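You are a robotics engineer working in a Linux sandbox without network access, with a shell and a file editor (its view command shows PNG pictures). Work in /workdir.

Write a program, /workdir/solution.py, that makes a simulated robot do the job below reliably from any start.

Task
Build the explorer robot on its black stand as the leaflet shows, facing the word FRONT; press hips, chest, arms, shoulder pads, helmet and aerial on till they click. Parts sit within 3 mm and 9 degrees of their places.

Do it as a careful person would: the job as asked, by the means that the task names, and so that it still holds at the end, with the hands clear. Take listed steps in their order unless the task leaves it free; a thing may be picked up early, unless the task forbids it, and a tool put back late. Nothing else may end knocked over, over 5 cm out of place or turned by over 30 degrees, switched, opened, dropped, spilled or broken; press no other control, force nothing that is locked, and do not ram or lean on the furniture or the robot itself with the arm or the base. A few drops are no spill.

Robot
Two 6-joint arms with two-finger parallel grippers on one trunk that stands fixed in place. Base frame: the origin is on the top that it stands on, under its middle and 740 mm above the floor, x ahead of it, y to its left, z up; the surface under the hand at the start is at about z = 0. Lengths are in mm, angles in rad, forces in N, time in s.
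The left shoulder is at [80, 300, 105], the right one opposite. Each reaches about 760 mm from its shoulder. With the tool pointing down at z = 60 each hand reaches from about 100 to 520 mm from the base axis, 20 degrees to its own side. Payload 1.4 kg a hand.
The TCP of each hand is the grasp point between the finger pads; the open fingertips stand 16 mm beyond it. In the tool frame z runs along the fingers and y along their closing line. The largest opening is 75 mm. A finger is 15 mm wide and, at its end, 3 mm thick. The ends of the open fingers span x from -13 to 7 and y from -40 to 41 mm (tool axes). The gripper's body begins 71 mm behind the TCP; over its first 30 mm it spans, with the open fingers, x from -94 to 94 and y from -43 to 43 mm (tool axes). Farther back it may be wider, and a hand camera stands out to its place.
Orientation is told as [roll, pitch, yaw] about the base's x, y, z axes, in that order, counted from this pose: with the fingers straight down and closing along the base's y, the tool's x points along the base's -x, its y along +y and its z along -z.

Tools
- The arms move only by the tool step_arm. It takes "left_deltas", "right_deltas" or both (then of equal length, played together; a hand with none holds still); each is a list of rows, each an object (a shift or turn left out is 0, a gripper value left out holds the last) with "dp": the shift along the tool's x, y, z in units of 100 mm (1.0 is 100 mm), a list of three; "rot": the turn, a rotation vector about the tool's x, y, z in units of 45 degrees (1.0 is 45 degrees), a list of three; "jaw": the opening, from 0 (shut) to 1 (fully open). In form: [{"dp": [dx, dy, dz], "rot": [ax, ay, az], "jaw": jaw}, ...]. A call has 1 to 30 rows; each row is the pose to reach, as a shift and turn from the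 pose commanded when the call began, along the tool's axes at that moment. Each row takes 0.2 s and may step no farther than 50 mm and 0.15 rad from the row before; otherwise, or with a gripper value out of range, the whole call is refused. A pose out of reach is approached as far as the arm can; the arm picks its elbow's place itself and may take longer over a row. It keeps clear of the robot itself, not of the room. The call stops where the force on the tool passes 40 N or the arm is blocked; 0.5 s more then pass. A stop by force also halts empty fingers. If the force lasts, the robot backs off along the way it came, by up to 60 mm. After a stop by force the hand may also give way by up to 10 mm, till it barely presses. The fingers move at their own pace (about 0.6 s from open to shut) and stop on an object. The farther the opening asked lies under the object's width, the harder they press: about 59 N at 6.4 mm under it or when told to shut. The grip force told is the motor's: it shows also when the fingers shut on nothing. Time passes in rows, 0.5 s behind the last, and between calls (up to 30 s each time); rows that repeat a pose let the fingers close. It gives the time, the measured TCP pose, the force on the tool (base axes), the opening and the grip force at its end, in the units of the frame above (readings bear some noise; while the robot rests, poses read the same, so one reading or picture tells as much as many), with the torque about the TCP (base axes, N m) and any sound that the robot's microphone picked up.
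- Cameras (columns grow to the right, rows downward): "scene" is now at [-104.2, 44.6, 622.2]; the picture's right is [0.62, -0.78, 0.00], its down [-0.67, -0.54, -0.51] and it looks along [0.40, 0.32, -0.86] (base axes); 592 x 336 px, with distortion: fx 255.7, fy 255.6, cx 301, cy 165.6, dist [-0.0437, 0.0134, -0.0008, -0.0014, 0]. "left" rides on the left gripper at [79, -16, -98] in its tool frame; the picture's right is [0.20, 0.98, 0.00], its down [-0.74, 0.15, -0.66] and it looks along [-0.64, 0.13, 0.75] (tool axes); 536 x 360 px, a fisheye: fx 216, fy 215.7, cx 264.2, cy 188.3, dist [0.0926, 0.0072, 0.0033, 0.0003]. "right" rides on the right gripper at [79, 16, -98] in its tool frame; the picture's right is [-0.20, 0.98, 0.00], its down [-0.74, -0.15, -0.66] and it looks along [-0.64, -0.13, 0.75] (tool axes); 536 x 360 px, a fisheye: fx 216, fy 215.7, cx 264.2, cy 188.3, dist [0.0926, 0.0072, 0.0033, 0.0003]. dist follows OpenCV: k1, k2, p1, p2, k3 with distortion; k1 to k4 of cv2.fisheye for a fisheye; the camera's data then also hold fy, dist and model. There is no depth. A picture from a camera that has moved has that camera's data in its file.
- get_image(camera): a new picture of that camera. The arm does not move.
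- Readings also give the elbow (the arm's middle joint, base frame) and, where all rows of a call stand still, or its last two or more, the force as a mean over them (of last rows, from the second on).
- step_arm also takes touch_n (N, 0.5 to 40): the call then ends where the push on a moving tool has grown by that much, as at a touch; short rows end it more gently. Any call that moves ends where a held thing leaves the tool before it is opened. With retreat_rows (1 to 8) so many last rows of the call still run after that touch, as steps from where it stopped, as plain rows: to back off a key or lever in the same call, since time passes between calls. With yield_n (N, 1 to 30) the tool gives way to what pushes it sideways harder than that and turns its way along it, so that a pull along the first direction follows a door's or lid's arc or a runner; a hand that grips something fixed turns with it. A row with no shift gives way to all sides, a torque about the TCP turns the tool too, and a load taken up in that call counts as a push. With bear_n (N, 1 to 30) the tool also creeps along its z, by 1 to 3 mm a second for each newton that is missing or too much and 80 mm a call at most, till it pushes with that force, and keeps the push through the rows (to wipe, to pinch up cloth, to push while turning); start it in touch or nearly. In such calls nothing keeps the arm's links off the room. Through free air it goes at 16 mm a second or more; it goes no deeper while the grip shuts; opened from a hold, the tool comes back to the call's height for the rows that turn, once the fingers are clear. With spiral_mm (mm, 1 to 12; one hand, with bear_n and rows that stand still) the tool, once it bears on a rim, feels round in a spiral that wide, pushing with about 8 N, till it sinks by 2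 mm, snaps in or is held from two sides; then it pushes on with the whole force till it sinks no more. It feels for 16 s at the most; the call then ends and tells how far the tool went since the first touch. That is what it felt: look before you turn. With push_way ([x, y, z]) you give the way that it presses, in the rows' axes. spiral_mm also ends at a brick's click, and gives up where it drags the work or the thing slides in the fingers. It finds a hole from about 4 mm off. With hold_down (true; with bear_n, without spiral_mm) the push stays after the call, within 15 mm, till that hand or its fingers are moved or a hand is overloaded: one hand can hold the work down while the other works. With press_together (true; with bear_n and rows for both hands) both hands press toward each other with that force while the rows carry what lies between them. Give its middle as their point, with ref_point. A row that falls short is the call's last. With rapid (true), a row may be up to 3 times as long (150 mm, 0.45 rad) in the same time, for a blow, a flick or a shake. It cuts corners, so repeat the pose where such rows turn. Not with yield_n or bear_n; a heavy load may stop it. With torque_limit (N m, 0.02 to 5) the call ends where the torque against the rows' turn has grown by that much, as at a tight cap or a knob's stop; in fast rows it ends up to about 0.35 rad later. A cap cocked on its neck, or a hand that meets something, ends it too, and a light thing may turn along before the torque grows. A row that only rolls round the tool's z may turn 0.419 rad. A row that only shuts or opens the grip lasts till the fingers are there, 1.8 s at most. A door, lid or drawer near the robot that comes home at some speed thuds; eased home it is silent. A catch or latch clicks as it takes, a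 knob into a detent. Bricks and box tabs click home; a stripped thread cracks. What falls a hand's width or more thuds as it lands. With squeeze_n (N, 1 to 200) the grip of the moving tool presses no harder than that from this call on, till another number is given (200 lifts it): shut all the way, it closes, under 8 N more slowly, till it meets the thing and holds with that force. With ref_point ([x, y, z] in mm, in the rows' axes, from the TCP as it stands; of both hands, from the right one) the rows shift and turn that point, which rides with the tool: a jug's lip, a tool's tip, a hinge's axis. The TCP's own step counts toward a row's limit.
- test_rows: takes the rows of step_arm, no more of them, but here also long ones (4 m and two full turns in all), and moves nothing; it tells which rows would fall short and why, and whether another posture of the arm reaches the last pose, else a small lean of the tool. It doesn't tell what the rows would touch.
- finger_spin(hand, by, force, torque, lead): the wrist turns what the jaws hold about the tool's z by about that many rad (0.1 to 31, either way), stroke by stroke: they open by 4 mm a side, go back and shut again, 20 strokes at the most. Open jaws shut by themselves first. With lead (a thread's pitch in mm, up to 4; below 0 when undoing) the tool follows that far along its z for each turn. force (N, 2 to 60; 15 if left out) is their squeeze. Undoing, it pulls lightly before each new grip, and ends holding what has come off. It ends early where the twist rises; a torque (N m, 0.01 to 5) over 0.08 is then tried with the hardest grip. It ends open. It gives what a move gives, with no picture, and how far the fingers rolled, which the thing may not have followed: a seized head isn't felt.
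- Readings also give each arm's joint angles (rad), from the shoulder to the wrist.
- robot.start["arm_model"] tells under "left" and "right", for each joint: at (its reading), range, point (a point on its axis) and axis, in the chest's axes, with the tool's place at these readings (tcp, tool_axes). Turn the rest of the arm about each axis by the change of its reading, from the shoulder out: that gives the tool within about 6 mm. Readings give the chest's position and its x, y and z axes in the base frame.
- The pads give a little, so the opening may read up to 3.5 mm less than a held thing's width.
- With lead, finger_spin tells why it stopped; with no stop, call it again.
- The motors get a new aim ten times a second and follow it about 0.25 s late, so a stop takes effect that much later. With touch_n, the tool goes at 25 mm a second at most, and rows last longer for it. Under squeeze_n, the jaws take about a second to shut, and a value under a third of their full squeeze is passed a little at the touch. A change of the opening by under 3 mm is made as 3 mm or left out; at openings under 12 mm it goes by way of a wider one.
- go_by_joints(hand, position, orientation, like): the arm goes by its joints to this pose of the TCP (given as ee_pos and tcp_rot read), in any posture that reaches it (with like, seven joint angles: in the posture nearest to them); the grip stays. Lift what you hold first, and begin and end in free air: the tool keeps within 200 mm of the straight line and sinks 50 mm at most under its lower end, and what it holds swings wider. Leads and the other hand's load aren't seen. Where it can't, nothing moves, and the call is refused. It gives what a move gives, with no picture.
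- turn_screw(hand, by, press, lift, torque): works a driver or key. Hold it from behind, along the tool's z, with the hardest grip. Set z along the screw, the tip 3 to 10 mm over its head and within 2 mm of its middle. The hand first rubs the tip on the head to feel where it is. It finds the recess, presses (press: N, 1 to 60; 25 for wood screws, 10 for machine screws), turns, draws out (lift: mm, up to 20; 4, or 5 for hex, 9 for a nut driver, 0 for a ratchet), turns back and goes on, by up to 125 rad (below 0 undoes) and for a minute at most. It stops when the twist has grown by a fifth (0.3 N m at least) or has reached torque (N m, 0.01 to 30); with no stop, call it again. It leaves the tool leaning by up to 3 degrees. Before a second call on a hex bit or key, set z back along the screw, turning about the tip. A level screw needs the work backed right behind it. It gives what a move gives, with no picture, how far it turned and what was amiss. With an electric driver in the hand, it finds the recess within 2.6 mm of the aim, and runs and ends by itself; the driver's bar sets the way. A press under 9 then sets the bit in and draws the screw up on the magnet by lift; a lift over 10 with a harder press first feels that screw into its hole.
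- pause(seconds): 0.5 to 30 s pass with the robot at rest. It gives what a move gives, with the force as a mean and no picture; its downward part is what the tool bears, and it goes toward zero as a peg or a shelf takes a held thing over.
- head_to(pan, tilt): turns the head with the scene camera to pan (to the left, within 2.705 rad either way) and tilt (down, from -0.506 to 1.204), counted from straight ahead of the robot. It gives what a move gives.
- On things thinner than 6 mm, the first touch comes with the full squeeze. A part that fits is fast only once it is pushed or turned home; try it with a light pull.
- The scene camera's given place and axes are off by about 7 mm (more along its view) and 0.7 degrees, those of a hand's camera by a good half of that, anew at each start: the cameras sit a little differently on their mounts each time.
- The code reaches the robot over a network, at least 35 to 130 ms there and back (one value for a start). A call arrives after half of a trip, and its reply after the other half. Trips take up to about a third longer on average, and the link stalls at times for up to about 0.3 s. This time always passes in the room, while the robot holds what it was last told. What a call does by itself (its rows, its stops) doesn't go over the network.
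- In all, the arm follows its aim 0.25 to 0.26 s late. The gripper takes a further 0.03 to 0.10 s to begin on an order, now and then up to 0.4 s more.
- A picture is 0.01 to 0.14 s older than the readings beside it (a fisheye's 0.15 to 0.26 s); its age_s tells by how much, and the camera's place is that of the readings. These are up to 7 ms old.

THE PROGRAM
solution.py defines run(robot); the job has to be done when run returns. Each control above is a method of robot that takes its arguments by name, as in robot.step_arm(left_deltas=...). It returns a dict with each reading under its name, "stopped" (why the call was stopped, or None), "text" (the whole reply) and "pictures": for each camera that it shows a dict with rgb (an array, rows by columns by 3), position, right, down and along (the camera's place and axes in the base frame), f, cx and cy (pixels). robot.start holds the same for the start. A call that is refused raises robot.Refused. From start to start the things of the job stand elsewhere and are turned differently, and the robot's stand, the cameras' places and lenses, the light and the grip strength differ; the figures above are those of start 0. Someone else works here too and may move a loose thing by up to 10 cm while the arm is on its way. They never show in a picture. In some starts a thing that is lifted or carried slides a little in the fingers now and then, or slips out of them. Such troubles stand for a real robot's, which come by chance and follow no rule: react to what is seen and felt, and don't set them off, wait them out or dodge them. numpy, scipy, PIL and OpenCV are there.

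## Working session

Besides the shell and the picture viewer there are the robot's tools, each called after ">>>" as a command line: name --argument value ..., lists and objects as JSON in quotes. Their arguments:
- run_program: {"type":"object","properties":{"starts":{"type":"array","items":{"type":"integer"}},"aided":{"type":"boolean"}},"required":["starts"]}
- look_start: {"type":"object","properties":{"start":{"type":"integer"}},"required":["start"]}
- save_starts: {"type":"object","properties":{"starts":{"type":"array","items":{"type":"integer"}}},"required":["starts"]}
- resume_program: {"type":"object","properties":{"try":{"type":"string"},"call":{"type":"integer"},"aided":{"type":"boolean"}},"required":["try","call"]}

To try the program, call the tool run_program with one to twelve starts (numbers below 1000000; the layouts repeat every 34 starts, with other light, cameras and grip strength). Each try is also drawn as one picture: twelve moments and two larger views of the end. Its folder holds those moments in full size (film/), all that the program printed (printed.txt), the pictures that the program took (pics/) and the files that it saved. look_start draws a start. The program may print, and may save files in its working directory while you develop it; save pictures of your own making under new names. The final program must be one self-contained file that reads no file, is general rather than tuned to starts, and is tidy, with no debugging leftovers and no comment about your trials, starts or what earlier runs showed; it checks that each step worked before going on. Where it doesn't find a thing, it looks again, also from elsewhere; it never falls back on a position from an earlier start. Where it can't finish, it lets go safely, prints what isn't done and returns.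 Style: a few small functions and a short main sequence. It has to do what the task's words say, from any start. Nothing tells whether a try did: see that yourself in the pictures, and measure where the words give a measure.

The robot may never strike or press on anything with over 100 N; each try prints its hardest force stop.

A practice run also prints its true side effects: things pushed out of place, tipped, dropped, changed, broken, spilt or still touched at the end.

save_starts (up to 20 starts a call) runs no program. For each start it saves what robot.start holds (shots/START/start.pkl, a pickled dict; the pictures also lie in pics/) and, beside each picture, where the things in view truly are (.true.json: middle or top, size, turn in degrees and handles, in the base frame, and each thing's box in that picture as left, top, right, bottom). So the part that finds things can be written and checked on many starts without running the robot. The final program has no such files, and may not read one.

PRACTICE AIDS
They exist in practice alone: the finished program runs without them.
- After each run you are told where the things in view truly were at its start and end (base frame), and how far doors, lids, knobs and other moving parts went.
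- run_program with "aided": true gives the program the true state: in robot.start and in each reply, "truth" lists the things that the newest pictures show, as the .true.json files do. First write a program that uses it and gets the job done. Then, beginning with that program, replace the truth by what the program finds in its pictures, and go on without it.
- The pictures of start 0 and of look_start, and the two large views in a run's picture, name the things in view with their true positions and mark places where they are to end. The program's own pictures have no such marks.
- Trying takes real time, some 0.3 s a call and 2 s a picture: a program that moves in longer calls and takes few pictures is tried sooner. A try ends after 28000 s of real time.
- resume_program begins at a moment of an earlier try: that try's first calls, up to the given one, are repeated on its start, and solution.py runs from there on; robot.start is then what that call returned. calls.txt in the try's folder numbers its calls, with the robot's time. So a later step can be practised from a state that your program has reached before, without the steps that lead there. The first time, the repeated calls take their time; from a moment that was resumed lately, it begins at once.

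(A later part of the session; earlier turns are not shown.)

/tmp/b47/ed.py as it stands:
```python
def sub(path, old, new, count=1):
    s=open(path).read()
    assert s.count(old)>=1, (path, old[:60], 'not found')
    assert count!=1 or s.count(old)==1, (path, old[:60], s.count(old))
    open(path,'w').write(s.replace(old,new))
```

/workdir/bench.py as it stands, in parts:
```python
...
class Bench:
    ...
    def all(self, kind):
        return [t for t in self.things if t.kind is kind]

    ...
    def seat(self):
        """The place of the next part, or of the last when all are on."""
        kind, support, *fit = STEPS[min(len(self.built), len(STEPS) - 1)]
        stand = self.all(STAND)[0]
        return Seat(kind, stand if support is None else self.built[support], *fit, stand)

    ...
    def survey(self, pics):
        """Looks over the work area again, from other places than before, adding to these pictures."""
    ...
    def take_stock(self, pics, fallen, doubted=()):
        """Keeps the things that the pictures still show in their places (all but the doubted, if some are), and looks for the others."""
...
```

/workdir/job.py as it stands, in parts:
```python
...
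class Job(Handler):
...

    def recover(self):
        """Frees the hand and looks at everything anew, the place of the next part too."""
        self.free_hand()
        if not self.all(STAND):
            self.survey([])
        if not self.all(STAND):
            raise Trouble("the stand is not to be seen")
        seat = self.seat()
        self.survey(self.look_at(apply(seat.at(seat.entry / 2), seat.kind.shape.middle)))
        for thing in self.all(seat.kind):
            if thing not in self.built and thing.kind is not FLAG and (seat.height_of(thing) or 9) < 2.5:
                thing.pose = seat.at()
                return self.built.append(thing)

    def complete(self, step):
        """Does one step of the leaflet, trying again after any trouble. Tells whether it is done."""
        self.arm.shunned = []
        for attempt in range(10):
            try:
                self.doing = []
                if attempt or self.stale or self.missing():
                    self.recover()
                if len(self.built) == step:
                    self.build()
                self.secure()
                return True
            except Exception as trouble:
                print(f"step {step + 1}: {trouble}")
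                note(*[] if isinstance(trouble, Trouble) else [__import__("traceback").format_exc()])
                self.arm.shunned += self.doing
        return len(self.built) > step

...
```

```bash
cd /workdir && cat bench.py scene.py
```

```text
from plan import *

def about_base(azimuth, radius, z, pitch, twist=0, roll=0):
    return pose(tool(azimuth, pitch, roll) @ rz(np.radians(twist)), rz(np.radians(azimuth)) @ [radius, 0, 0] + [60, 300, z])

# Tool poses about the arm's base from which its camera sees the whole work area.
SURVEY = np.array([(8, 290, 185, 14, 0, 0), (-12, 250, 185, 12, 10, 0), (-38, 240, 185, 12, -10, 8), (-62, 300, 170, 10, 15, -8),
                   (-72, 190, 140, 0, 0, 0), (-45, 140, 130, 0, -20, 0), (-5, 150, 135, 0, -30, 10), (28, 250, 180, 12, -25, 0),
                   (34, 400, 180, 20, -30, -10), (22, 480, 195, 34, 0, 0), (6, 440, 200, 30, 15, 8), (-20, 360, 205, 22, 45, 0)])

@dataclass
class Seat:
    """A part's place on the thing that takes it."""
    kind: Kind
    support: Thing
    offset: tuple
    entry: float
    click: bool
    facing: Thing
    yaw: float = 0.0

    def turned(self, step):
        """This seat; for the flag, whose rod fits any way round, then also turned more and more, by so many degrees."""
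        return [replace(self, yaw=np.radians(a)) for a in (sorted(range(-180, 180, step), key=abs) if self.kind is FLAG else [0])]

    def at(self, height=0.0):
        """The part's pose so high above its place; within the play of its peg it faces as the stand does."""
        T = self.support.pose @ pose(p=self.offset)
        return lifted(T @ pose(rz(np.clip(difference(self.facing.pose, T)[5], -.07, .07) + self.yaw)), height)

    def height_of(self, thing):
        """How high above this place a thing is that has started on its peg or in its hole; else None."""
        x, y, z = apply(inv(self.at()) @ thing.pose, self.kind.mouth) - self.kind.mouth
        return z if thing.kind is self.kind and thing.upright and np.hypot(x, y) < 5 and -15 < z < self.entry - 3 else None

class Bench:
    """What stands where, and the arm's ways between it."""

    def __init__(self, robot):
        self.arm, self.dice = Arm(robot), np.random.default_rng(0)
        self.things, self.built, self.held, self.in_hand, self.stale = [], [], None, None, False

    def all(self, kind):
        return [t for t in self.things if t.kind is kind]

    def loose(self):
        return [t for t in self.things if t.kind.grips and t not in self.built and t is not self.held]

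    def on_table(self, thing):
        return apply(thing.pose, thing.shape.points)[:, 2].min() < 2.5

    def seat(self):
        """The place of the next part, or of the last when all are on."""
        kind, support, *fit = STEPS[min(len(self.built), len(STEPS) - 1)]
        stand = self.all(STAND)[0]
        return Seat(kind, stand if support is None else self.built[support], *fit, stand)

    def obstacles(self, *but):
        things = [(t.shape, t.pose) for t in self.things if t not in but and t is not self.held]
        trunk = self.arm.cal.trunk()
        return things + [(OTHER_HAND, trunk @ read_pose(self.arm.reply, "right")), (BODY, trunk)]

    def near(self, thing, pics):
        return in_the_way(self.obstacles(thing), thing.shape, thing.pose, pics)

    def way(self, T, opening=None):
        """Corners of a free way to a tool pose, or None."""
        arm, load = self.arm, self.held and (self.held.shape, self.in_hand)
        arm.fix = np.eye(4)
        return route(arm, arm.joints(T), max(arm.width, opening or 0), self.obstacles(), load) if margin(arm.joints(T)) > 0 else None

    def travel(self, T, opening=None):
        arm, way = self.arm, self.way(T, opening)
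        if way is None:
            raise Trouble("no free way")
        path = []
        for a, b in zip([arm.q] + way, way):
            n = int(np.abs(b - a) @ SWEEP / 45) + 1
            path += [a + (b - a) * k / n for k in range(1, n + 1)]
        arm.follow(path, opening)
        if arm.strays():
            note("  STRAYS", arm.q - arm.aim)
            arm.take_over()
            arm.follow(way[-1:])

    def look(self):
        """A picture; where it shows bare table in a thing's place, the bench is marked for a new survey."""
        pic = self.arm.look()
        for thing in self.loose():
            uv, _, _, area = pixels_over(pic, thing.shape, thing.pose, 200)
            if len(uv) * area > 200 and np.median(likeness(sample(pic.tints, uv)[:, None], np.array([MAT, WOOD]), 1).max(1)) > .6:
                note("  gone?", thing.kind.name, len(uv) * area)
                self.stale = True
        return pic

    def first_survey(self):
        """Calibrates the arm on the mat, and finds the things."""
        arm, pics = self.arm, []
        arm.follow([raised(arm.q, height) for height in (140, 160, 180)], rest=0)
        for k, place in enumerate(SURVEY):
            with suppress(Trouble):
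                arm.follow([ik(about_base(*place))], (50, 25, 8, 35, 75)[k % 5])
                pics.append(arm.snap())
        self.take_stock(arm.calibrate(pics), False)

    def survey(self, pics):
        """Looks over the work area again, from other places than before, adding to these pictures."""
        arm = self.arm
        nearer = lambda place: np.linalg.norm(about_base(*place)[:3, 3] - arm.tool()[:3, 3])
        for place in np.roll(SURVEY, -np.argmin([nearer(place) for place in SURVEY]), 0):
            for _ in range(12):
                T = arm.cal.trunk() @ about_base(*place + self.dice.uniform(-1, 1, 6) * [10, 50, 25, 8, 25, 10])
                q = arm.joints(T)
                if margin(q) > .05 and clearance(arm, q, OPEN, self.obstacles(), far=31) > 30:
                    with suppress(Trouble):
                        self.travel(T, self.dice.choice([5, 40, OPEN]))
                        pics.append(arm.look())
                    break
        self.take_stock(pics, True)

    def take_stock(self, pics, fallen, doubted=()):
        """Keeps the things that the pictures still show in their places (all but the doubted, if some are), and looks for the others."""
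        if not pics:
            raise Trouble("there is no free place to look from")
        self.stale, was, stood = False, self.things, [t.pose for t in self.all(STAND)]
        self.things = list(self.built)
        scene = Scene(pics, self.obstacles())
        for thing in was:
            if thing not in self.built and thing not in doubted and (doubted or thing.kind is LEAFLET or scene.confirms(thing, was)):
                self.things.append(scene.add(thing))
        self.things += [] if self.all(STAND) else scene.find([STAND], 80, 6) or [t for t in was if t.kind is STAND]
        if not self.all(STAND):
            return
        stand, seat = self.all(STAND)[0], self.seat()
        if stood:
            self.carry_along(stand, stood[0])
        self.things += [] if self.all(LEAFLET) else scene.find_leaflet(stand)
        if fallen and not doubted and seat.kind in self.missing():
            self.things += scene.find_among(seat.kind, [seat.at(height) for height in np.arange(0, seat.entry, 3)])
        self.things += scene.find([kind for kind in self.missing() if kind not in (LEAFLET, FLAG, LANTERN)], fallen=fallen)
        for rack, kind in itertools.product(self.all(RACK), [kind for kind in (FLAG, LANTERN) if kind in self.missing()]):
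            self.things += scene.find_among(kind, [rack.pose @ pose(p=hole) for hole in RACK_HOLES])
        if fallen:
            self.things += scene.find([kind for kind in self.missing() if kind.grips], 16, 12, True)
        for thing in self.loose():
            if thing.upright and thing not in was:
                period = 2 * np.pi / thing.kind.turns
                thing.pose = thing.pose @ pose(rz(period * np.rint(difference(stand.pose, thing.pose)[5] / period)))
        note("found", len(self.things), "missing", [kind.name for kind in self.missing()], [(t.kind.name, *t.pose[:2, 3].round().tolist(), t.pose[2, :3].round(1).tolist()) for t in self.things if fallen and t not in was])

    def carry_along(self, stand, stood):
        """If the stand has been moved from where it stood, what is built on it has gone with it."""
        stand.pose = stand.pose @ pose(rz(np.pi * (stand.pose[:3, 0] @ stood[:3, 0] < 0)))
        if np.linalg.norm(difference(stand.pose, stood) * [1, 1, 1, 50, 50, 50]) > 5:
            for thing in self.built:
                thing.pose = stand.pose @ inv(stood) @ thing.pose

    def missing(self):
        kinds = [STAND, LEAFLET, RACK] + [step[0] for step in STEPS]
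        for thing in self.things:
            kinds.remove(thing.kind)
        return kinds
from parts import *


def pixels_over(pic, shape, T, most=np.inf):
    """The pixels (about most of them at the most) that a shape covers: place, distance, face, and the area that each stands for."""
    corners = pic.project(apply(T, shape.dots))
    low, high = np.maximum(corners.min(0), 0), np.minimum(corners.max(0), np.array(pic.rgb.shape[1::-1]) - 1)
    step = max(1, np.sqrt(np.maximum(high - low, 0).prod() / most))
    uv = np.stack(np.meshgrid(*[np.arange(np.ceil(a), b, step) for a, b in zip(low, high)]), -1).reshape(-1, 2)
    reach, face = shape.cast(T, pic.pose[:3, 3], pic.rays(uv) @ pic.pose[:3, :3].T)
    hit = reach < np.inf
    return uv[hit], reach[hit], face[hit], step ** 2

class View:
    """A picture with what is known in it: for each pixel how far off the known thing is, and how well it or the table explains the tint."""

    def __init__(self, pic, known):
        self.pic = pic
        self.explained = np.maximum(likeness(pic.tints, MAT, 1), likeness(pic.tints, WOOD, 1))
        y, x = np.indices(self.explained.shape)
        self.depth = np.where(np.hypot(x - pic.centre[0], y - pic.centre[1]) > 1.2 * pic.focal[0], 0, 1e4).astype(np.float32)
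        self.depth[[0, -1]] = self.depth[:, [0, -1]] = 0
        for shape, T in [*pic.blockers, *known]:
            self.cover(shape, T)

    def cover(self, shape, T):
        uv, reach, face, _ = pixels_over(self.pic, shape, T)
        x, y = uv.astype(int).T
        front = reach < self.depth[y, x]
        x, y, face = x[front], y[front], face[front]
        self.explained[y, x] = likeness(self.pic.tints[y, x], shape.paint[face], shape.planes[face, :3] @ T[2, :3])
        depth = np.full_like(self.depth, 1e4)
        depth[y, x] = reach[front]
        self.depth = np.minimum(self.depth, cv2.erode(depth, np.ones((5, 5), np.uint8)))

    def index(self, uv):
        return tuple(np.clip(np.rint(uv[..., k]).astype(int), 0, self.depth.shape[1 - k] - 1) for k in (1, 0))

    def sees(self, points):
        """Whether nothing known hides the points, and their pixels."""
        at = self.index(self.pic.project(points))
        return self.depth[at] > np.linalg.norm(points - self.pic.pose[:3, 3], axis=-1), at

    def gain(self, shape, T, shifts=np.zeros((1, 3)), most=300):
        """For each shift of a shape: how many pixels' worth it explains that nothing else does, and how many of its pixels show."""
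        uv, reach, face, area = pixels_over(self.pic, shape, T, most)
        middle = apply(T, shape.middle)
        at = self.index(uv + (self.pic.project(middle + shifts) - self.pic.project(middle))[:, None])
        shown = (self.depth[at] > reach) * area
        like = likeness(self.pic.tints[at], shape.paint[face], shape.planes[face, :3] @ T[2, :3])
        return np.array([(shown * (like - self.explained[at])).sum(1), shown.sum(1)])

def slid(shape, T, views, span, steps=6, most=300):
    """The level shift of T, within span, that explains the views best: gain and pose."""
    shifts = np.array([(x, y, 0) for x in range(-steps, steps + 1) for y in range(-steps, steps + 1)]) * span / steps
    gain = sum(view.gain(shape, T, shifts, most)[0] for view in views)
    return gain.max(), pose(p=shifts[gain.argmax()]) @ T

def spun(T, angle, pivot):
    return moved(T, np.r_[0, 0, 0, 0, 0, angle], pivot)

def match(kinds, place, views, known, span, fallen):
    """The thing of one of these kinds that best explains the views about a place, and how well its pixels and edges agree."""
    rough = []
    for kind in kinds:
        for rest, _ in kind.rests if fallen else [(np.eye(4), 1)]:
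            foot = apply(rest, kind.shape.dots)
            foot = foot[foot[:, 2] < 10].mean(0) * [1, 1, 0]
            tries = [slid(kind.shape, pose(rz(yaw), place * [1, 1, 0]) @ pose(p=-foot) @ rest, views[:4], span, 5, 200)
                     for yaw in np.radians(np.arange(0, 360 / (kind.turns if rest[2, 2] > .99 else 1), 18))]
            rough += [(gain, T, kind) for k, (gain, T) in enumerate(tries) if gain >= max(tries[k - 1][0], tries[k + 1 - len(tries)][0])]
    rough.sort(key=lambda option: -option[0])
    likely = [Thing(kind, T) for gain, T, kind in rough if gain > .7 * rough[0][0] > 0]
    likely = [t for t in likely if t.upright][:3 if fallen else 5] + [t for t in likely if not t.upright][:5]
    if not likely:
        return None, 0
    thing = max(likely, key=lambda t: settle(t, views, known, span / 4)[0] * (1.15 if t.upright else 1))
    return thing, settle_any_way(thing, views, known, 3)

def settle_any_way(thing, views, known, span):
    """Like settle, but also tries the quarter turns that would make the thing look different. Gives how well the best agrees."""
    count = 4 // min(thing.kind.turns, 4) if thing.upright else 1
    twins = [Thing(thing.kind, thing.pose @ pose(rz(k * np.pi / 2))) for k in range(count)]
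    fits = np.array([settle(twin, views, known, span) for twin in twins])
    best = (fits[:, 0] * np.r_[1.02, np.ones(count - 1)]).argmax()
    thing.pose = twins[best].pose
    return fits[best, 1]

def settle(thing, views, known, span):
    """Fits a thing that stands about where it is thought to. Gives its gain, and how well its pixels and edges agree."""
    shape, pics = thing.shape, [view.pic for view in views]
    T = max([slid(shape, spun(thing.pose, a, thing.middle), views, span, 4) for a in (-.14, 0, .14)], key=lambda r: r[0])[1]
    others = in_the_way(known, shape, T, pics)
    thing.pose, share, _ = refine(shape, search(shape, T, pics, LEVEL, (4, 4, .2), others, steps=4), pics, thing.freedom, others)
    gain, area = sum(view.gain(shape, thing.pose, most=1500)[:, 0] for view in views)
    return gain * (share + .3), gain / (area + 1) * share

def face(flag, views, span):
    """Turns a flag about its rod, by up to span degrees, to where the views show its cloth."""
    turned = lambda angle: flag.pose @ pose(rz(np.radians(angle)))
    flag.pose = turned(max(range(-span, span + 1, 4), key=lambda a: sum(view.gain(CLOTH, turned(a))[0, 0] for view in views) - abs(a) / 6))

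def in_the_way(known, shape, T, pics):
    """Those of the known shapes that may hide this one in the pictures."""
    way = np.vstack([np.linspace(pic.pose[:3, 3], apply(T, shape.middle), 20) for pic in pics])
    return [(other, U) for other, U in known if other is not BODY and other.gap(U, way).min() < shape.radius]

class Scene:
    """Finds things in a set of posed pictures, one after the other, at the spots where no picture shows the table."""
    CELL = 3.0

    def __init__(self, pics, known):
        self.known = list(known)
        self.views = [View(pic, known) for pic in pics]
        x, y = np.meshgrid(np.arange(0, 860, self.CELL), np.arange(-210, 860, self.CELL))
        self.cells = np.dstack([x, y, np.full_like(x, 6)])

    def add(self, thing):
        self.known.append((thing.shape, thing.pose))
        for view in self.views:
            view.cover(thing.shape, thing.pose)
        return thing

    def unexplained(self):
        """For each cell, how sure the pictures are that something unknown stands there."""
        sights = [(view, *view.sees(self.cells)) for view in self.views]
        filled = np.min([np.where(shown, 1 - view.explained[at], 1) for view, shown, at in sights], 0)
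        return filled * (sum(shown for _, shown, _ in sights) > (len(sights) > 3))

    def off_table(self):
        """The cells in and near the wide unexplained patches that run out of the map."""
        wide = cv2.morphologyEx(np.uint8(self.unexplained() > .55), cv2.MORPH_OPEN, np.ones((7, 7), np.uint8))
        patch = cv2.connectedComponents(wide)[1]
        outer = np.setdiff1d(np.r_[patch[0], patch[-1], patch[:, -1]], [0])
        return cv2.dilate(np.uint8(np.isin(patch, outer)), np.ones((9, 9), np.uint8)) > 0

    def spots(self, size, count):
        """The middles of unexplained patches of about this size, the clearest first."""
        known, untried = None, (np.linalg.norm(self.cells[..., :2] - BASE[:2], axis=-1) < 790) & ~self.off_table()
        for _ in range(count):
            if known != len(self.known):
                known, filled = len(self.known), self.unexplained()
                clear = cv2.GaussianBlur(filled, (0, 0), size / 5 / self.CELL) - 1.5 * cv2.GaussianBlur(filled, (0, 0), (size + 25) / self.CELL)
            if (clear * untried).max() < .15:
                return
            place = self.cells.reshape(-1, 3)[(clear * untried).argmax()]
            yield place
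            if known == len(self.known):
                untried &= np.linalg.norm(self.cells - place, axis=-1) > 25

    def views_of(self, place):
        around = place + np.array([[0, 0, 0], [12, 0, 10], [-12, 0, 10], [0, 12, 10], [0, -12, 10]])
        worth = [view.sees(around)[0].mean() ** 2 / np.linalg.norm(view.pic.pose[:3, 3] - place) for view in self.views]
        return [self.views[k] for k in np.argsort(worth)[:-7:-1] if worth[k] > 0]

    def confirms(self, thing, things):
        """Whether the thing still stands about where it did; its pose is measured anew."""
        twin, views = Thing(thing.kind, thing.pose), self.views_of(thing.middle)
        others = [(t.shape, t.pose) for t in things if t is not thing]
        quality = settle(twin, views, others, 5)[1] if views else 1
        if DEBUG: print('    confirm', thing.kind.name, round(quality, 3))
        if quality > .07:
            thing.pose = twin.pose
        return quality > .07

    def find(self, kinds, size=22, tries=60, fallen=False):
        """Looks for one thing for each kind in the list; gives those that it finds. A poor match counts only for want of a better."""
        missing, found, doubtful = list(kinds), [], []
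        for place in self.spots(size, tries if kinds else 0):
            views = self.views_of(place)
            tints = np.vstack([view.pic.tints[view.sees(place + [[0, 0, 0], [0, 0, 8]])[1]] for view in views])[:, None]
            likely = [kind for kind in dict.fromkeys(missing) if likeness(tints, kind.paints).max(1).mean() > .2]
            thing, quality = match(likely, place, views, self.known, size, fallen)
            if DEBUG: print('   ', place[:2], len(views), len(likely), thing and thing.kind.name, round(quality, 3))
            if quality > (.17 if fallen else .09):
                missing.remove(thing.kind)
                found.append(self.add(thing))
            elif quality > .05:
                doubtful.append((quality * min(len(views), 4), thing, views))
            if not missing:
                return found
        for _, thing, views in sorted(doubtful, key=lambda option: -option[0]):
            if thing.kind in missing and len(views) > min(2, len(self.views) - 1) and settle(thing, views, self.known, 4)[1] > .065:
                missing.remove(thing.kind)
                found.append(self.add(thing))
        return found

    def find_among(self, kind, poses):
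        """Looks for a thing that can only have about one of these poses; a flag may face any way."""
        poses = [T @ pose(rz(yaw)) for T in poses for yaw in np.radians(range(0, 360, 15) if kind is FLAG else [0])]
        views = self.views_of(np.mean([apply(T, kind.shape.middle) for T in poses], 0))
        thing = Thing(kind, max(poses, key=lambda T: slid(kind.shape, T, views, 2, 1, 600)[0]) if views else None)
        quality = settle(thing, views, self.known, 1)[1] if views else 0
        if DEBUG: print('   ', kind.name, round(quality, 3))
        return [self.add(thing)] if quality > .06 else []

    def find_leaflet(self, stand):
        """The leaflet stands behind the stand: its foot is the straight edge of a wide unexplained patch."""
        filled = self.unexplained().astype(np.float32)
        inside = [(x, -84, 0) for x in range(-200, 201, 20)]
        outside = [(x, -108, 0) for x in range(-220, 221, 20)] + [(x, y, 0) for x in (-228, 228) for y in (-92, -86)] * 2
        shifts = np.array([(x, y, 0) for x in range(-200, 201, 6) for y in range(140, 380, 5)])
        best = []
        for turn_by in np.radians(range(-16, 17, 2)):
            at = lambda points: apply(stand.pose, shifts[:, None] + np.array(points) @ rz(turn_by).T)[..., :2]
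            level = lambda points: sample(filled, (at(points) - self.cells[0, 0, :2]) / self.CELL).mean(1)
            score = level(inside) - level(outside)
            best.append((score.max(), turn_by, tuple(shifts[score.argmax()])))
        score, turn_by, shift = max(best)
        pics, T = [view.pic for view in self.views], stand.pose @ pose(rz(turn_by), shift)
        for span in (24, 8):
            T = search(LEAFLET.shape, T, pics, LEVEL @ np.kron(np.eye(2), T[:3, :3].T), (span, span / 2, span / 600), [(stand.shape, stand.pose)])
        T, share, _ = refine(LEAFLET.shape, T, pics, STANDING, [(stand.shape, stand.pose)])
        if DEBUG: print('leaflet', score, share)
        return [self.add(Thing(LEAFLET, T))] if score > .5 else []
DEBUG = False
```

```bash
cd /workdir && cat devsol.py devrun.py build.py pr.sh sm.sh && cat arm.py
```

```text
import sys; sys.path.insert(0,'/workdir')
from devrun import *
def run(robot): drive(robot)
import sys, os, json, pickle, time, traceback
sys.path.insert(0,'/workdir')
from job import *
np.set_printoptions(precision=2,suppress=True,linewidth=200)
KINDS={'purple boot':BOOT,'white shin':SHIN,'grey thigh':THIGH,'black waist':WAIST,'blue air tank':TANK,'grey backpack':BACKPACK,'flag':FLAG,'yellow lantern':LANTERN,
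 'white hip block':HIPS,'purple chest':CHEST,'orange shoulder pad':PAD,'white helmet':HELMET,'orange aerial':AERIAL,'figure stand':STAND}
LEAF=LEAFLET
def from_truth(n):
    out=[]
    for t in json.load(open(f'/workdir/runs/007_start{n}/truth.json')):
        k=KINDS.get(t['name'])
        if t['name']=='white arm': k=LEFT_ARM if t['centre'][0]<330 else RIGHT_ARM
        yaw=t['yaw']
        if k is None and t['name']!='leaflet': continue
        if t['name']=='leaflet': k=LEAF; yaw=t['yaw']
        R=rz(np.radians(yaw)); T=pose(R,np.array(t['centre'])-R@k.shape.middle); T[2,3]=t['foot_top_z'][0]
        out.append(Thing(k,T))
        if k is LANTERN: out.append(Thing(RACK,pose(R,[*(np.array(t['centre'])+R@[0,32,0])[:2],0])))
    return out
class Logger:
    def __init__(s,robot): s.r=robot; s.Refused=robot.Refused; s.start=robot.start; s.log=[]
    def __getattr__(s,name):
        f=getattr(s.r,name)
        def g(**kw):
            r=f(**kw); s.log.append((name,kw,{k:v for k,v in r.items() if k!='pictures'})); return r
        return g
ALL={k.name:k for k in list(globals().values()) if isinstance(k,Kind)}
class Pk(pickle.Pickler):
    def persistent_id(s,o):
        if isinstance(o,Kind): return ('k',o.name)
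        if isinstance(o,Shape):
            for k in ALL.values():
                if k.shape is o: return ('s',k.name)
        if isinstance(o,Logger): return ('r',0)
class Un(pickle.Unpickler):
    def persistent_load(s,i): return s.robot if i[0]=='r' else ALL[i[1]] if i[0]=='k' else ALL[i[1]].shape
SHOTS=[]; CUR={}; T0=time.time()
_look=Arm.look
def logged(self):
    job=CUR['job']; p=_look(self); c=copy.copy(p); c.rgb=p.rgb.astype(np.uint8); c.tints=None
    SHOTS.append((c,[(t.kind.name,t.pose.copy()) for t in job.things],job.held and job.held.kind.name,job.in_hand,len(job.arm.robot.log))); return p
Arm.look=logged
def save_state(job,step):
    Pk(open(f'state{step}.pkl','wb')).dump(job); print('%d %s (call %d) wall %d cpu %d'%(step,STEPS[step][0].name,len(job.arm.robot.log)+CUR.get('base',0),time.time()-T0,time.process_time()))
def resume(robot,run,step,base):
    start=os.getcwd().split('_')[-1]
    u=Un(open(f'/workdir/runs/{run:03d}_{start}/state{step}.pkl','rb')); u.robot=Logger(robot); job=CUR['job']=u.load(); CUR['base']=base; return job
def setup(robot):
    job=CUR['job']=Job(Logger(robot))
    job.first_survey()
    return job
def gauge(job,truth):
    t=next(t for t in truth if t['name']=='figure stand'); R=rz(np.radians(t['yaw'])); T=pose(R,np.array(t['centre'])-R@STAND.shape.middle); T[2,3]=0
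    return T@inv(job.all(STAND)[0].pose)
def drive(robot,first=0,last=20,res=None):
    go(resume(robot,*res) if res else setup(robot),first,last)
def go(job,first,last):
    try:
        for step in range(first,last):
            save_state(job,step)
            if not job.complete(step): break
        if last==20: job.leave()
    except Exception: traceback.print_exc(file=sys.stdout)
    finish(job); print(' '*1500)
def finish(job):
    pickle.dump((SHOTS,job.arm.robot.log),open('log.pkl','wb'))
"""Joins the modules into one file without the development notes."""
import ast, re, sys
out=[]
for name in 'kin cam calib shapes fit parts scene arm plan bench planner job'.split():
    text=open(f'/workdir/{name}.py').read(); lines=text.split('\n'); drop=set()
    for node in ast.walk(ast.parse(text)):
        seg=lambda n: ast.get_source_segment(text,n)
        if (isinstance(node,ast.ImportFrom) and node.names[0].name=='*' or isinstance(node,ast.FunctionDef) and node.name=='note'
            or isinstance(node,ast.Expr) and seg(node).startswith('note(') or isinstance(node,ast.If) and seg(node.test)=='DEBUG'
            or isinstance(node,ast.Assign) and seg(node).startswith('DEBUG')):
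            drop|=set(range(node.lineno-1,node.end_lineno))
    out.append('\n'.join(l for i,l in enumerate(lines) if i not in drop).strip('\n'))
text='\n\n\n'.join(out)+'\n'
text=re.sub(r'\n{2,}(?=(def |class |@|# ---))','\n\n\n',text)
text=re.sub(r'\n{4,}','\n\n\n',text)
compile(text,'solution.py','exec')
open(sys.argv[1] if len(sys.argv)>1 else '/workdir/solution.py','w').write(text)
print(text.count('\n'),'lines')
#!/bin/bash
# compact print of a run's log: pr.sh RUN [from-regex] [start] [to-regex]
f=$(ls -d /workdir/runs/$(printf %03d $1)_start${3}*|head -1)/printed.txt
sed -n "/${2:-.}/,/${4:-NEVER}/p" $f | sed 's/  */ /g; s/\[ /[/g; s/ \]/]/g; s/\(\[[^]]*\]\)/\1/g; s/\([0-9]\.[0-9]\)[0-9]\{2,\}/\1/g' | python3 -c "
import sys,re
for l in sys.stdin:
    l=re.sub(r'\[([^\]\']*)\]',lambda m:'['+' '.join(('%.1f'%float(x)).replace('-0.0','0').replace('.0','') for x in m.group(1).split())+']' if re.fullmatch(r'[-0-9. e]*',m.group(1)) else m.group(0),l.rstrip())
    if l: print(l[:170])"
#!/bin/bash
# summary of a run: sm.sh RUN
for d in /workdir/runs/$(printf %03d $1)_start*; do echo "== ${d##*start}"; grep -E "^(step|[0-9]+ |Trace|[A-Za-z]*Error|not done|Not done)" $d/printed.txt | cut -c1-100 | uniq -c | awk '$2~/^[0-9]+$/{sub(/\)/,"",$(NF-4)); printf "%s:%s ", $2, $(NF-4); next}{n=$1; $1=""; print "\n   " $0 (n>1?" x" n:"")}END{print ""}'; done
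from scene import *

STIFFNESS = np.array([90, 90, 90, 10, 10, 10]) * 1e3
OPEN = 75.0

class Trouble(Exception):
    """A step went wrong in a way that calls for a fresh look."""

def friction(q):
    """How far each joint trails its command; it grows with the weight that the joint bears."""
    return np.array([.0035, .001, .002, .009, .009, .01]) + np.abs(weight_lever(q)) * [0, 4.6e-5, 4.4e-5, 7e-5, 7e-5, 0]

def between(A, B, step=8.0):
    """Poses on the straight way from A (left out) to B."""
    d = difference(B, A)
    n = int(max(np.linalg.norm(d[:3]) / step, np.linalg.norm(d[3:]) * 150 / step)) + 1
    return [shifted(A, d * k / n) for k in range(1, n + 1)]

def raised(q, height):
    """Joint angles with the tool brought up to a height, leaning as it must."""
    goal = np.r_[fk(q)[:2, 3], height]
    for _ in range(12 if height > fk(q)[2, 3] else 0):
        J, e = jac(q), goal - fk(q)[:3, 3]
        free = np.diag(np.clip(np.minimum(q - LIMITS[:, 0], LIMITS[:, 1] - q) * 4 - .3, .01, 1))
        A = np.vstack([J[:3], J[3:] * 40]) @ free
        d = free @ np.linalg.solve(A.T @ A + 300 * np.eye(6), A.T @ np.r_[e * 40 / max(40, np.linalg.norm(e)), 0, 0, 0])
        q = np.clip(q + d, LIMITS[:, 0] + .05, LIMITS[:, 1] - .05)
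    return q

class Arm:
    """The left arm: moves in joint space with its friction allowed for, and knows from the mat where it truly is."""

    def __init__(self, robot):
        self.robot, self.mat, self.fix = robot, None, np.eye(4)
        self.snaps, self.pops, self.shunned = 0, 0, []
        self.read(robot.start)
        self.cal = Calibration(inv(read_pose(robot.start)) @ Picture(robot.start["pictures"]["left"]).told)
        self.opening, self.side, self.sag = OPEN, np.zeros(6), np.array([0, 0, .005, -.002, 0, 0])
        self.take_over()

    def listen(self, reply):
        """Counts the clicks of joints that go home, and the pops of those that come apart."""
        heard = reply.get("heard") or ""
        self.snaps, self.pops = self.snaps + heard.count("snap"), self.pops + heard.count("pop")
        return reply

    def read(self, reply):
        self.reply, self.q, self.width = self.listen(reply), ik(read_pose(reply)), reply["left_width"]
        if np.isnan(self.q).any():
            self.q = np.delete(reply["left_joint angles"], 2)

    def take_over(self):
        """Makes the present pose the commanded one, so that later rows count from a known pose."""
        self.aim = self.q.copy()
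        T = fk(self.aim)
        with suppress(self.robot.Refused):
            self.read(self.robot.go_by_joints(hand="left", position=T[:3, 3].tolist(),
                                              orientation=Rot.from_matrix(T[:3, :3] @ DOWN).as_euler("xyz").tolist()))

    def send(self, aims, opening=None, **how):
        """Commands joint angles, one row each."""
        rows = [self.aim]
        for aim in aims:
            aim, last = np.clip(aim, LIMITS[:, 0] + .003, LIMITS[:, 1] - .003), rows[-1]
            for n in range(1, 99):
                poses = [fk(last + (aim - last) * k / n) for k in range(n + 1)]
                steps = np.array([difference(a, b) for a, b in zip(poses, poses[1:])])
                gentle = min(aim[2], last[2]) > .65 or abs(aim[2] - last[2]) < .035 * n
                if gentle and np.linalg.norm(steps[:, :3], axis=1).max() < 48 and np.linalg.norm(steps[:, 3:], axis=1).max() < .145:
                    break
            rows += [last + (aim - last) * k / n for k in range(1, n + 1)]
        self.opening = self.opening if opening is None else float(np.clip(opening, 0, OPEN))
        for first in range(1, len(rows), 30):
            part = rows[first:first + 30]
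            deltas = [inv(fk(self.aim)) @ fk(q) for q in part]
            self.read(self.robot.step_arm(left_deltas=[
                {"dp": (D[:3, 3] / 100).tolist(), "rot": (rotvec(D) * 4 / np.pi).tolist(), "jaw": self.opening / OPEN} for D in deltas], **how))
            self.aim = part[-1]
            why = self.reply["stopped"] or ("reach" in self.reply["text"] and "a pose was out of reach")
            if why:
                self.take_over()
                raise Trouble(why)

    def follow(self, path, opening=None, rest=2, driven=1):
        """Runs through joint angles, the command of each driven joint ahead of it by the friction."""
        aims, last = [], self.q
        for q in path:
            self.side = np.clip(self.side + (q - last) / .002, -1, 1)
            aims.append(q + self.side * friction(q) * driven - self.sag); last = q
        self.send(aims + aims[-1:] * rest, opening)

    def tool(self, q=None):
        return self.fix @ self.cal.tool(self.q if q is None else q, self.side * .01)

    def joints(self, T):
        return self.cal.joints(inv(self.fix) @ T, self.side * .01)

    def slide(self, T, step=8.0, **how):
        """Moves the tool straight to T."""
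        path = [self.joints(U) for U in between(self.tool(), T, step)]
        if min(margin(q) for q in path) <= 0:
            raise Trouble("a straight move is out of reach")
        self.follow(path, **how)

    def reach(self, T):
        """Moves the tool straight to T, and makes up for what the fingertips are then off."""
        self.slide(T)
        for _ in range(2):
            short = apply(T, FINGERTIP) - apply(self.tool(), FINGERTIP)
            note("   short", short)
            if not 2 < np.linalg.norm(short * [1, 1, 1.5]) < 10:
                break
            self.steer(FINGERTIP, [short / 2, short])

    def creep(self, T):
        """Moves the tool straight to T; then the base and the shoulder make up for what the fingertips are off."""
        self.slide(lifted(T, 4), 6)
        for _ in range(7):
            J = self.cal.trunk()[:3, :3] @ jac(self.q, FINGERTIP)[:3] * [1, 1, 0, 0, 0, 0]
            short = np.linalg.pinv(J) @ (apply(T, FINGERTIP) - apply(self.tool(), FINGERTIP))
            way = np.sign(short) * (np.abs(short) > .003)
            if not way.any():
                return
            slip = np.clip(.6 * friction(self.q) - way * (self.aim - self.slack()), 0, .008)
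            self.send([self.aim + way * (np.minimum(np.abs(short), .012) + slip)] * 3)

    def strays(self):
        """Whether the arm, in free air, stands farther from its command than friction explains."""
        return self.q[2] > .55 and (np.abs(self.slack() - self.aim) - friction(self.q)).max() > .03

    def rise(self, height, step=8.0):
        """Lifts the tool straight up; where the arm cannot do so, it leans as it must."""
        T = lifted(self.tool(), height)
        if margin(self.joints(T)) > .02:
            return self.slide(T, step)
        self.follow([raised(self.q, fk(self.q)[2, 3] + height * k / 4) for k in range(1, 5)])

    def slack(self):
        """The command under which every joint stays where it is, in the middle of its friction."""
        return self.q - self.sag

    def steer(self, point, shifts):
        """Carries a point of the tool through small shifts, by the shoulder and two wrist joints alone."""
        driven = np.array([0, 1, 0, 1, 1, 0])
        J = self.cal.trunk()[:3, :3] @ jac(self.q, point)[:3] * driven
        self.follow(self.q + np.array(shifts) @ np.linalg.pinv(J).T, driven=driven)

    def outward(self):
        """The level direction from the arm's base to its hand."""
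        return unit((self.tool()[:3, 3] - apply(self.cal.trunk(), BASE)) * [1, 1, 0])

    def push(self, base, point, force):
        """Commands the arm beyond base by as much as it takes to bear on a point with this force."""
        self.send([base + jac(self.q, point)[:3].T @ (force @ self.cal.trunk()[:3, :3]) / STIFFNESS] * 2)

    def jaw(self, opening, squeeze=200):
        self.send([self.slack()] * (2 if squeeze > 50 else 10), opening, squeeze_n=squeeze)

    def dislike(self, poses):
        """A cost for tool poses like those that have just gone wrong."""
        return sum((4 * np.exp(-(((poses - T) * [6, 6, 6, .03]) ** 2).sum((1, 2)) / 4) for T in self.shunned), np.zeros(len(poses)))

    def holds(self):
        return self.reply["left_gripper_force"] > 15 and self.width > self.opening + 1.5

    def snap(self):
        """A picture with the arm's state."""
        pic = Picture(self.listen(self.robot.get_image(camera="left"))["pictures"]["left"])
        pic.q, pic.push, pic.width, pic.grid = self.q, self.side * .01, self.width, None
        return pic

    def expect(self, pic):
        return self.cal.camera(pic.q, self.cal.terms(pic.q, pic.push))[0]

    def set_pose(self, pic, C):
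        pic.pose, pic.tool = C, C @ inv(self.cal.mount())
        pic.blockers = [(gripper(round(pic.width) + 1), pic.tool)]
        tint(pic, self.mat_colour)

    def calibrate(self, pics):
        """Learns the arm's errors from a round of pictures, the surest first. Gives those whose pose the grid told."""
        seed = max(pics, key=lambda pic: len(ridges(pic)[0]))
        self.mat = find_mat(seed, self.expect(seed))
        self.mat_colour = np.median(np.vstack([pic.rgb[matmask(pic) > 0] for pic in pics]), 0)
        left, done = list(pics), []
        while left:
            for pic in left:
                pic.grid = pic.grid or grid_pose(pic, self.expect(pic), self.mat)
            options = [(unwrap(self.cal, pic, self.mat), pic) for pic in left if pic.grid and (done or pic is seed)]
            options = [(lead, C, pic) for (C, misfit, lead), pic in options if misfit < 100]
            if not options:
                break
            _, C, pic = max(options, key=lambda o: o[0])
            pic.pose = C
            self.cal.learn(pic.q, pic.push, C, pic.grid[1])
            left.remove(pic); done.append(pic)
        self.fit_fingers(pics)
        for pic in done:
            self.set_pose(pic, pic.pose)
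        return done

    def look(self):
        """A picture whose pose is taken from the mat's grid where that shows, which also improves the calibration."""
        pic = self.snap()
        C = self.expect(pic)
        pic.grid = grid_pose(pic, C, self.mat)
        if pic.grid:
            U, misfit, lead = unwrap(self.cal, pic, self.mat)
            pic.info = misfit, lead
            if misfit < 150 and lead > 15:
                cov = pic.grid[1]
                C = shifted(U, cov @ np.linalg.solve(cov + 4 * NOISE, difference(C, U)))
                self.cal.learn(pic.q, pic.push, U, cov)
        self.set_pose(pic, C)
        self.fix = pic.tool @ inv(self.cal.tool(pic.q, pic.push))
        return pic

    def fit_fingers(self, pics):
        """Finds where the camera truly sits on the hand from the fingers in its pictures."""
        views = []
        for pic in pics:
            view = copy.copy(pic); view.pose, view.blockers, view.tints = self.cal.mount0, (), None
            view.own = Shape(*finger_solids(max(pic.width, .1), 4)); views.append(view)
        T = np.eye(4)
        for span in (12, 4):
            T = search(views[0].own, T, views, np.eye(6)[:3], [span] * 3)
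        T, share, _ = refine(views[0].own, T, views, np.diag([.01] * 3 + [3e5] * 3))
        self.cal.pin_mount(inv(T) @ self.cal.mount0)
        return share
```

```bash
cd /workdir && python3 - <<'E'
from ed import sub
sub('bench.py','''    def survey(self, pics):
        """Looks over the work area again, from other places than before, adding to these pictures."""''','''    def survey(self, pics, anew=None):
        """Looks over the work area again, from other places than before, adding to these pictures. One kind may be sought anew."""''')
sub('bench.py','''                    break
        self.take_stock(pics, True)''','''                    break
        self.things = [t for t in self.things if t.kind is not anew or t in self.built]
        self.take_stock(pics, True)''')
sub('job.py','''    def recover(self):
        """Frees the hand and looks at everything anew, the place of the next part too."""''','''    def recover(self, doubt):
        """Frees the hand and looks at everything again, the place of the next part too; in doubt, that part is sought anew."""''')
sub('job.py','''seat.kind.shape.middle)))
        for thing in self.all(seat.kind):''','''seat.kind.shape.middle)), doubt and seat.kind)
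        for thing in self.all(seat.kind):''')
sub('job.py','''                    self.recover()''','''                    self.recover(attempt % 3 == 2)''')
E
cp devsol.py solution.py; python3 -c "import devrun"; python3 build.py /tmp/sol.py; tar czf /tmp/bk_054.tgz *.py
```

```text
2160 lines
```

>>> run_program --starts '[20,21]'

```text
start 20: the program ran to its end; ended at 2510 s after 1167 calls; force stops 0; side effects: fig arm b is still touched; picture: runs/054_start20/film.png
truly, at the start (base frame, mm): purple boot middle [318.0, 596.0, 8.0], turned -108.0 degrees; white shin middle [229.0, 489.0, 22.0], turned -104.0 degrees; grey thigh middle [406.0, 647.0, 18.0], turned -126.0 degrees; purple boot middle [173.0, 376.0, 8.0], turned -93.0 degrees; white shin middle [336.0, 376.0, 22.0], turned -91.0 degrees; grey thigh middle [375.0, 308.0, 18.0], turned -43.0 degrees; black waist middle [281.0, 678.0, 8.0], turned -82.0 degrees; blue air tank middle [324.0, 215.0, 23.0], turned -77.0 degrees; blue air tank middle [335.0, 168.0, 23.0], turned -115.0 degrees; grey backpack middle [319.0, 276.0, 11.0], turned -86.0 degrees; flag middle [422.0, 112.0, 47.0], turned -90.0 degrees; yellow lantern middle [358.0, 128.0, 33.0], turned -90.0 degrees; white hip block middle [165.0, 590.0, 25.0], turned -117.0 degrees; purple chest middle [519.0, 691.0, 29.0], turned -126.0 degrees; white arm middle [144.0, 687.0, 38.0], turned -100.0 degrees; white arm middle [148.0, 201.0, 38.0], turned -111.0 degrees
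truly, at the end (base frame, mm): purple boot middle [323.0, 500.0, 24.0], turned -90.0 degrees; white shin middle [329.0, 458.0, 54.0], turned -90.0 degrees; purple boot middle [322.0, 459.0, 24.0], turned -90.0 degrees; white shin middle [329.0, 500.0, 54.0], turned -90.0 degrees; black waist middle [331.0, 480.0, 140.0], turned -91.0 degrees; blue air tank middle [324.0, 215.0, 23.0], turned -77.0 degrees; blue air tank middle [335.0, 168.0, 23.0], turned -115.0 degrees; grey backpack middle [319.0, 276.0, 11.0], turned -86.0 degrees; flag middle [422.0, 112.0, 47.0], turned -90.0 degrees; yellow lantern middle [358.0, 128.0, 33.0], turned -90.0 degrees; white hip block middle [328.0, 479.0, 137.0], turned -90.0 degrees; purple chest middle [342.0, 479.0, 178.0], turned -91.0 degrees; white arm middle [310.0, 529.0, 154.0], turned -91.0 degrees; white arm middle [308.0, 431.0, 156.0], turned -91.0 degrees; orange shoulder pad middle [331.0, 519.0, 200.0], turned -91.0 degrees; orange shoulder pad middle [247.0, 216.0, 8.0], turned -49.0 degrees
he shoulder pad cannot be brought to its place

found 23 missing [] []
step 13: the shoulder pad cannot be brought to its place

found 23 missing [] [('shoulder pad', 238.0, 215.0, [0.0, 0.0, 1.0])]
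step 13: the shoulder pad cannot be brought to its place

found 23 missing [] []
step 13: the shoulder pad cannot be brought to its place

found 23 missing [] []
step 13: the shoulder pad cannot be brought to its place

found 23 missing [] [('shoulder pad', 237.0, 215.0, [0.0, -0.0, 1.0])]
step 13: the shoulder pad cannot be brought to its place

found 23 missing [] []
step 13: the shoulder pad cannot be brought to its place

found 23 missing [] []
step 13: the shoulder pad cannot be brought to its place

found 23 missing [] [('shoulder pad', 237.0, 215.0, [0.0, -0.0, 1.0])]
step 13: the shoulder pad cannot be brought to its place

found 23 missing [] []
step 13: the shoulder pad cannot be brought to its place

not mounted: shoulder pad, backpack, tank, tank, helmet, aerial, lantern, flag

start 21: the program ran to its end; ended at 1868 s after 854 calls; force stops 0; side effects: none; picture: runs/054_start21/film.png
truly, at the start (base frame, mm): purple boot middle [481.0, 385.0, 8.0], turned -134.0 degrees; white shin middle [520.0, 219.0, 22.0], turned -104.0 degrees; grey thigh middle [551.0, 319.0, 18.0], turned -158.0 degrees; purple boot middle [256.0, 286.0, 8.0], turned -153.0 degrees; white shin middle [315.0, 168.0, 22.0], turned -158.0 degrees; grey thigh middle [384.0, 87.0, 18.0], turned -94.0 degrees; black waist middle [575.0, 420.0, 8.0], turned -131.0 degrees; blue air tank middle [318.0, 91.0, 23.0], turned -122.0 degrees; blue air tank middle [356.0, 54.0, 23.0], turned -136.0 degrees; grey backpack middle [265.0, 123.0, 11.0], turned -127.0 degrees; flag middle [236.0, -78.0, 47.0], turned -135.0 degrees; yellow lantern middle [202.0, -21.0, 33.0], turned -135.0 degrees; white hip block middle [386.0, 491.0, 25.0], turned -165.0 degrees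; purple chest middle [640.0, 373.0, 29.0], turned -148.0 degrees; white arm middle [516.0, 584.0, 38.0], turned -124.0 degrees; white arm middle [158.0, 87.0, 38.0], turned -125.0 degrees
truly, at the end (base frame, mm): purple boot middle [441.0, 268.0, 24.0], turned -135.0 degrees; white shin middle [415.0, 233.0, 54.0], turned -136.0 degrees; grey thigh middle [416.0, 233.0, 94.0], turned -137.0 degrees; purple boot middle [411.0, 238.0, 24.0], turned -135.0 degrees; white shin middle [445.0, 263.0, 54.0], turned -135.0 degrees; grey thigh middle [446.0, 262.0, 94.0], turned -46.0 degrees; black waist middle [431.0, 247.0, 140.0], turned -135.0 degrees; blue air tank middle [467.0, 238.0, 189.0], turned -122.0 degrees; blue air tank middle [442.0, 211.0, 189.0], turned -128.0 degrees; grey backpack middle [454.0, 225.0, 171.0], turned -133.0 degrees; flag middle [429.0, 309.0, 164.0], turned -137.0 degrees; yellow lantern middle [359.0, 237.0, 149.0], turned -72.0 degrees; white hip block middle [430.0, 249.0, 137.0], turned -136.0 degrees; purple chest middle [439.0, 239.0, 177.0], turned -135.0 degrees; white arm middle [451.0, 297.0, 154.0], turned -135.0 degrees; white arm middle [381.0, 227.0, 154.0], turned -135.0 degrees
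n 3.712073 w 8 lean 34.52
  seen flag 0.13 [-0.97  2.03  0.01  1.54  0.29  2.41]
  rod 0.27 [ 0.72  0.06  0.08  0.07 -0.63  0.27] [-0.01  0.05  0.01] [-0.05 -0.05  1.  ]
   short [ 2.69 -0.27  1.08]
   short [1.09 0.86 0.49]
  gripped -1.2 share 0.13 in hand [-1.27 -0.62  0.64 11.28 -0.28 17.22]
  turn 0.0 8
  H 0.21 122.4
  S 0.27 132.4 [ 0.13 -0.4  -0.08] at [-0.7  -2.25 16.27] rot [-0.38 -0.34  0.39]
  H 0.17 114.8
  S 0.31 127.0 [-0.07 -0.17  0.06] at [-0.17 -1.8   4.03] rot [-0.12 -0.12  0.34]
  engaged [-1.26 -0.96 -2.62] [-2.53 -1.61 -2.58] [-2.2  0.6  4.2]
  H 0.19 114.8
  S 0.31 126.7 [-0.07 -0.17 -0.12] at [ 0.68 -2.1   5.96] rot [-0.17 -0.21  0.22]
  engaged [ 0.56 -0.96 -8.32] [  0.6   -1.83 -18.65] [ 0.   0.2 -0.4]
  H 0.17 90.8
  S 0.3 113.2 [-0.1   0.07 -0.17] at [  1.28  -1.02 -18.46] rot [-3.13 -3.42  0.06]
  down [ 2.03 -0.21  5.94] [ 2.  -0.2  0.9] rot [-0.01 -0.5   0.01]
  mounted 0.2 [-0.24  0.31 -2.03 -0.23 -0.16  0.95]
  faces 3 -3.2
the explorer robot is built
```

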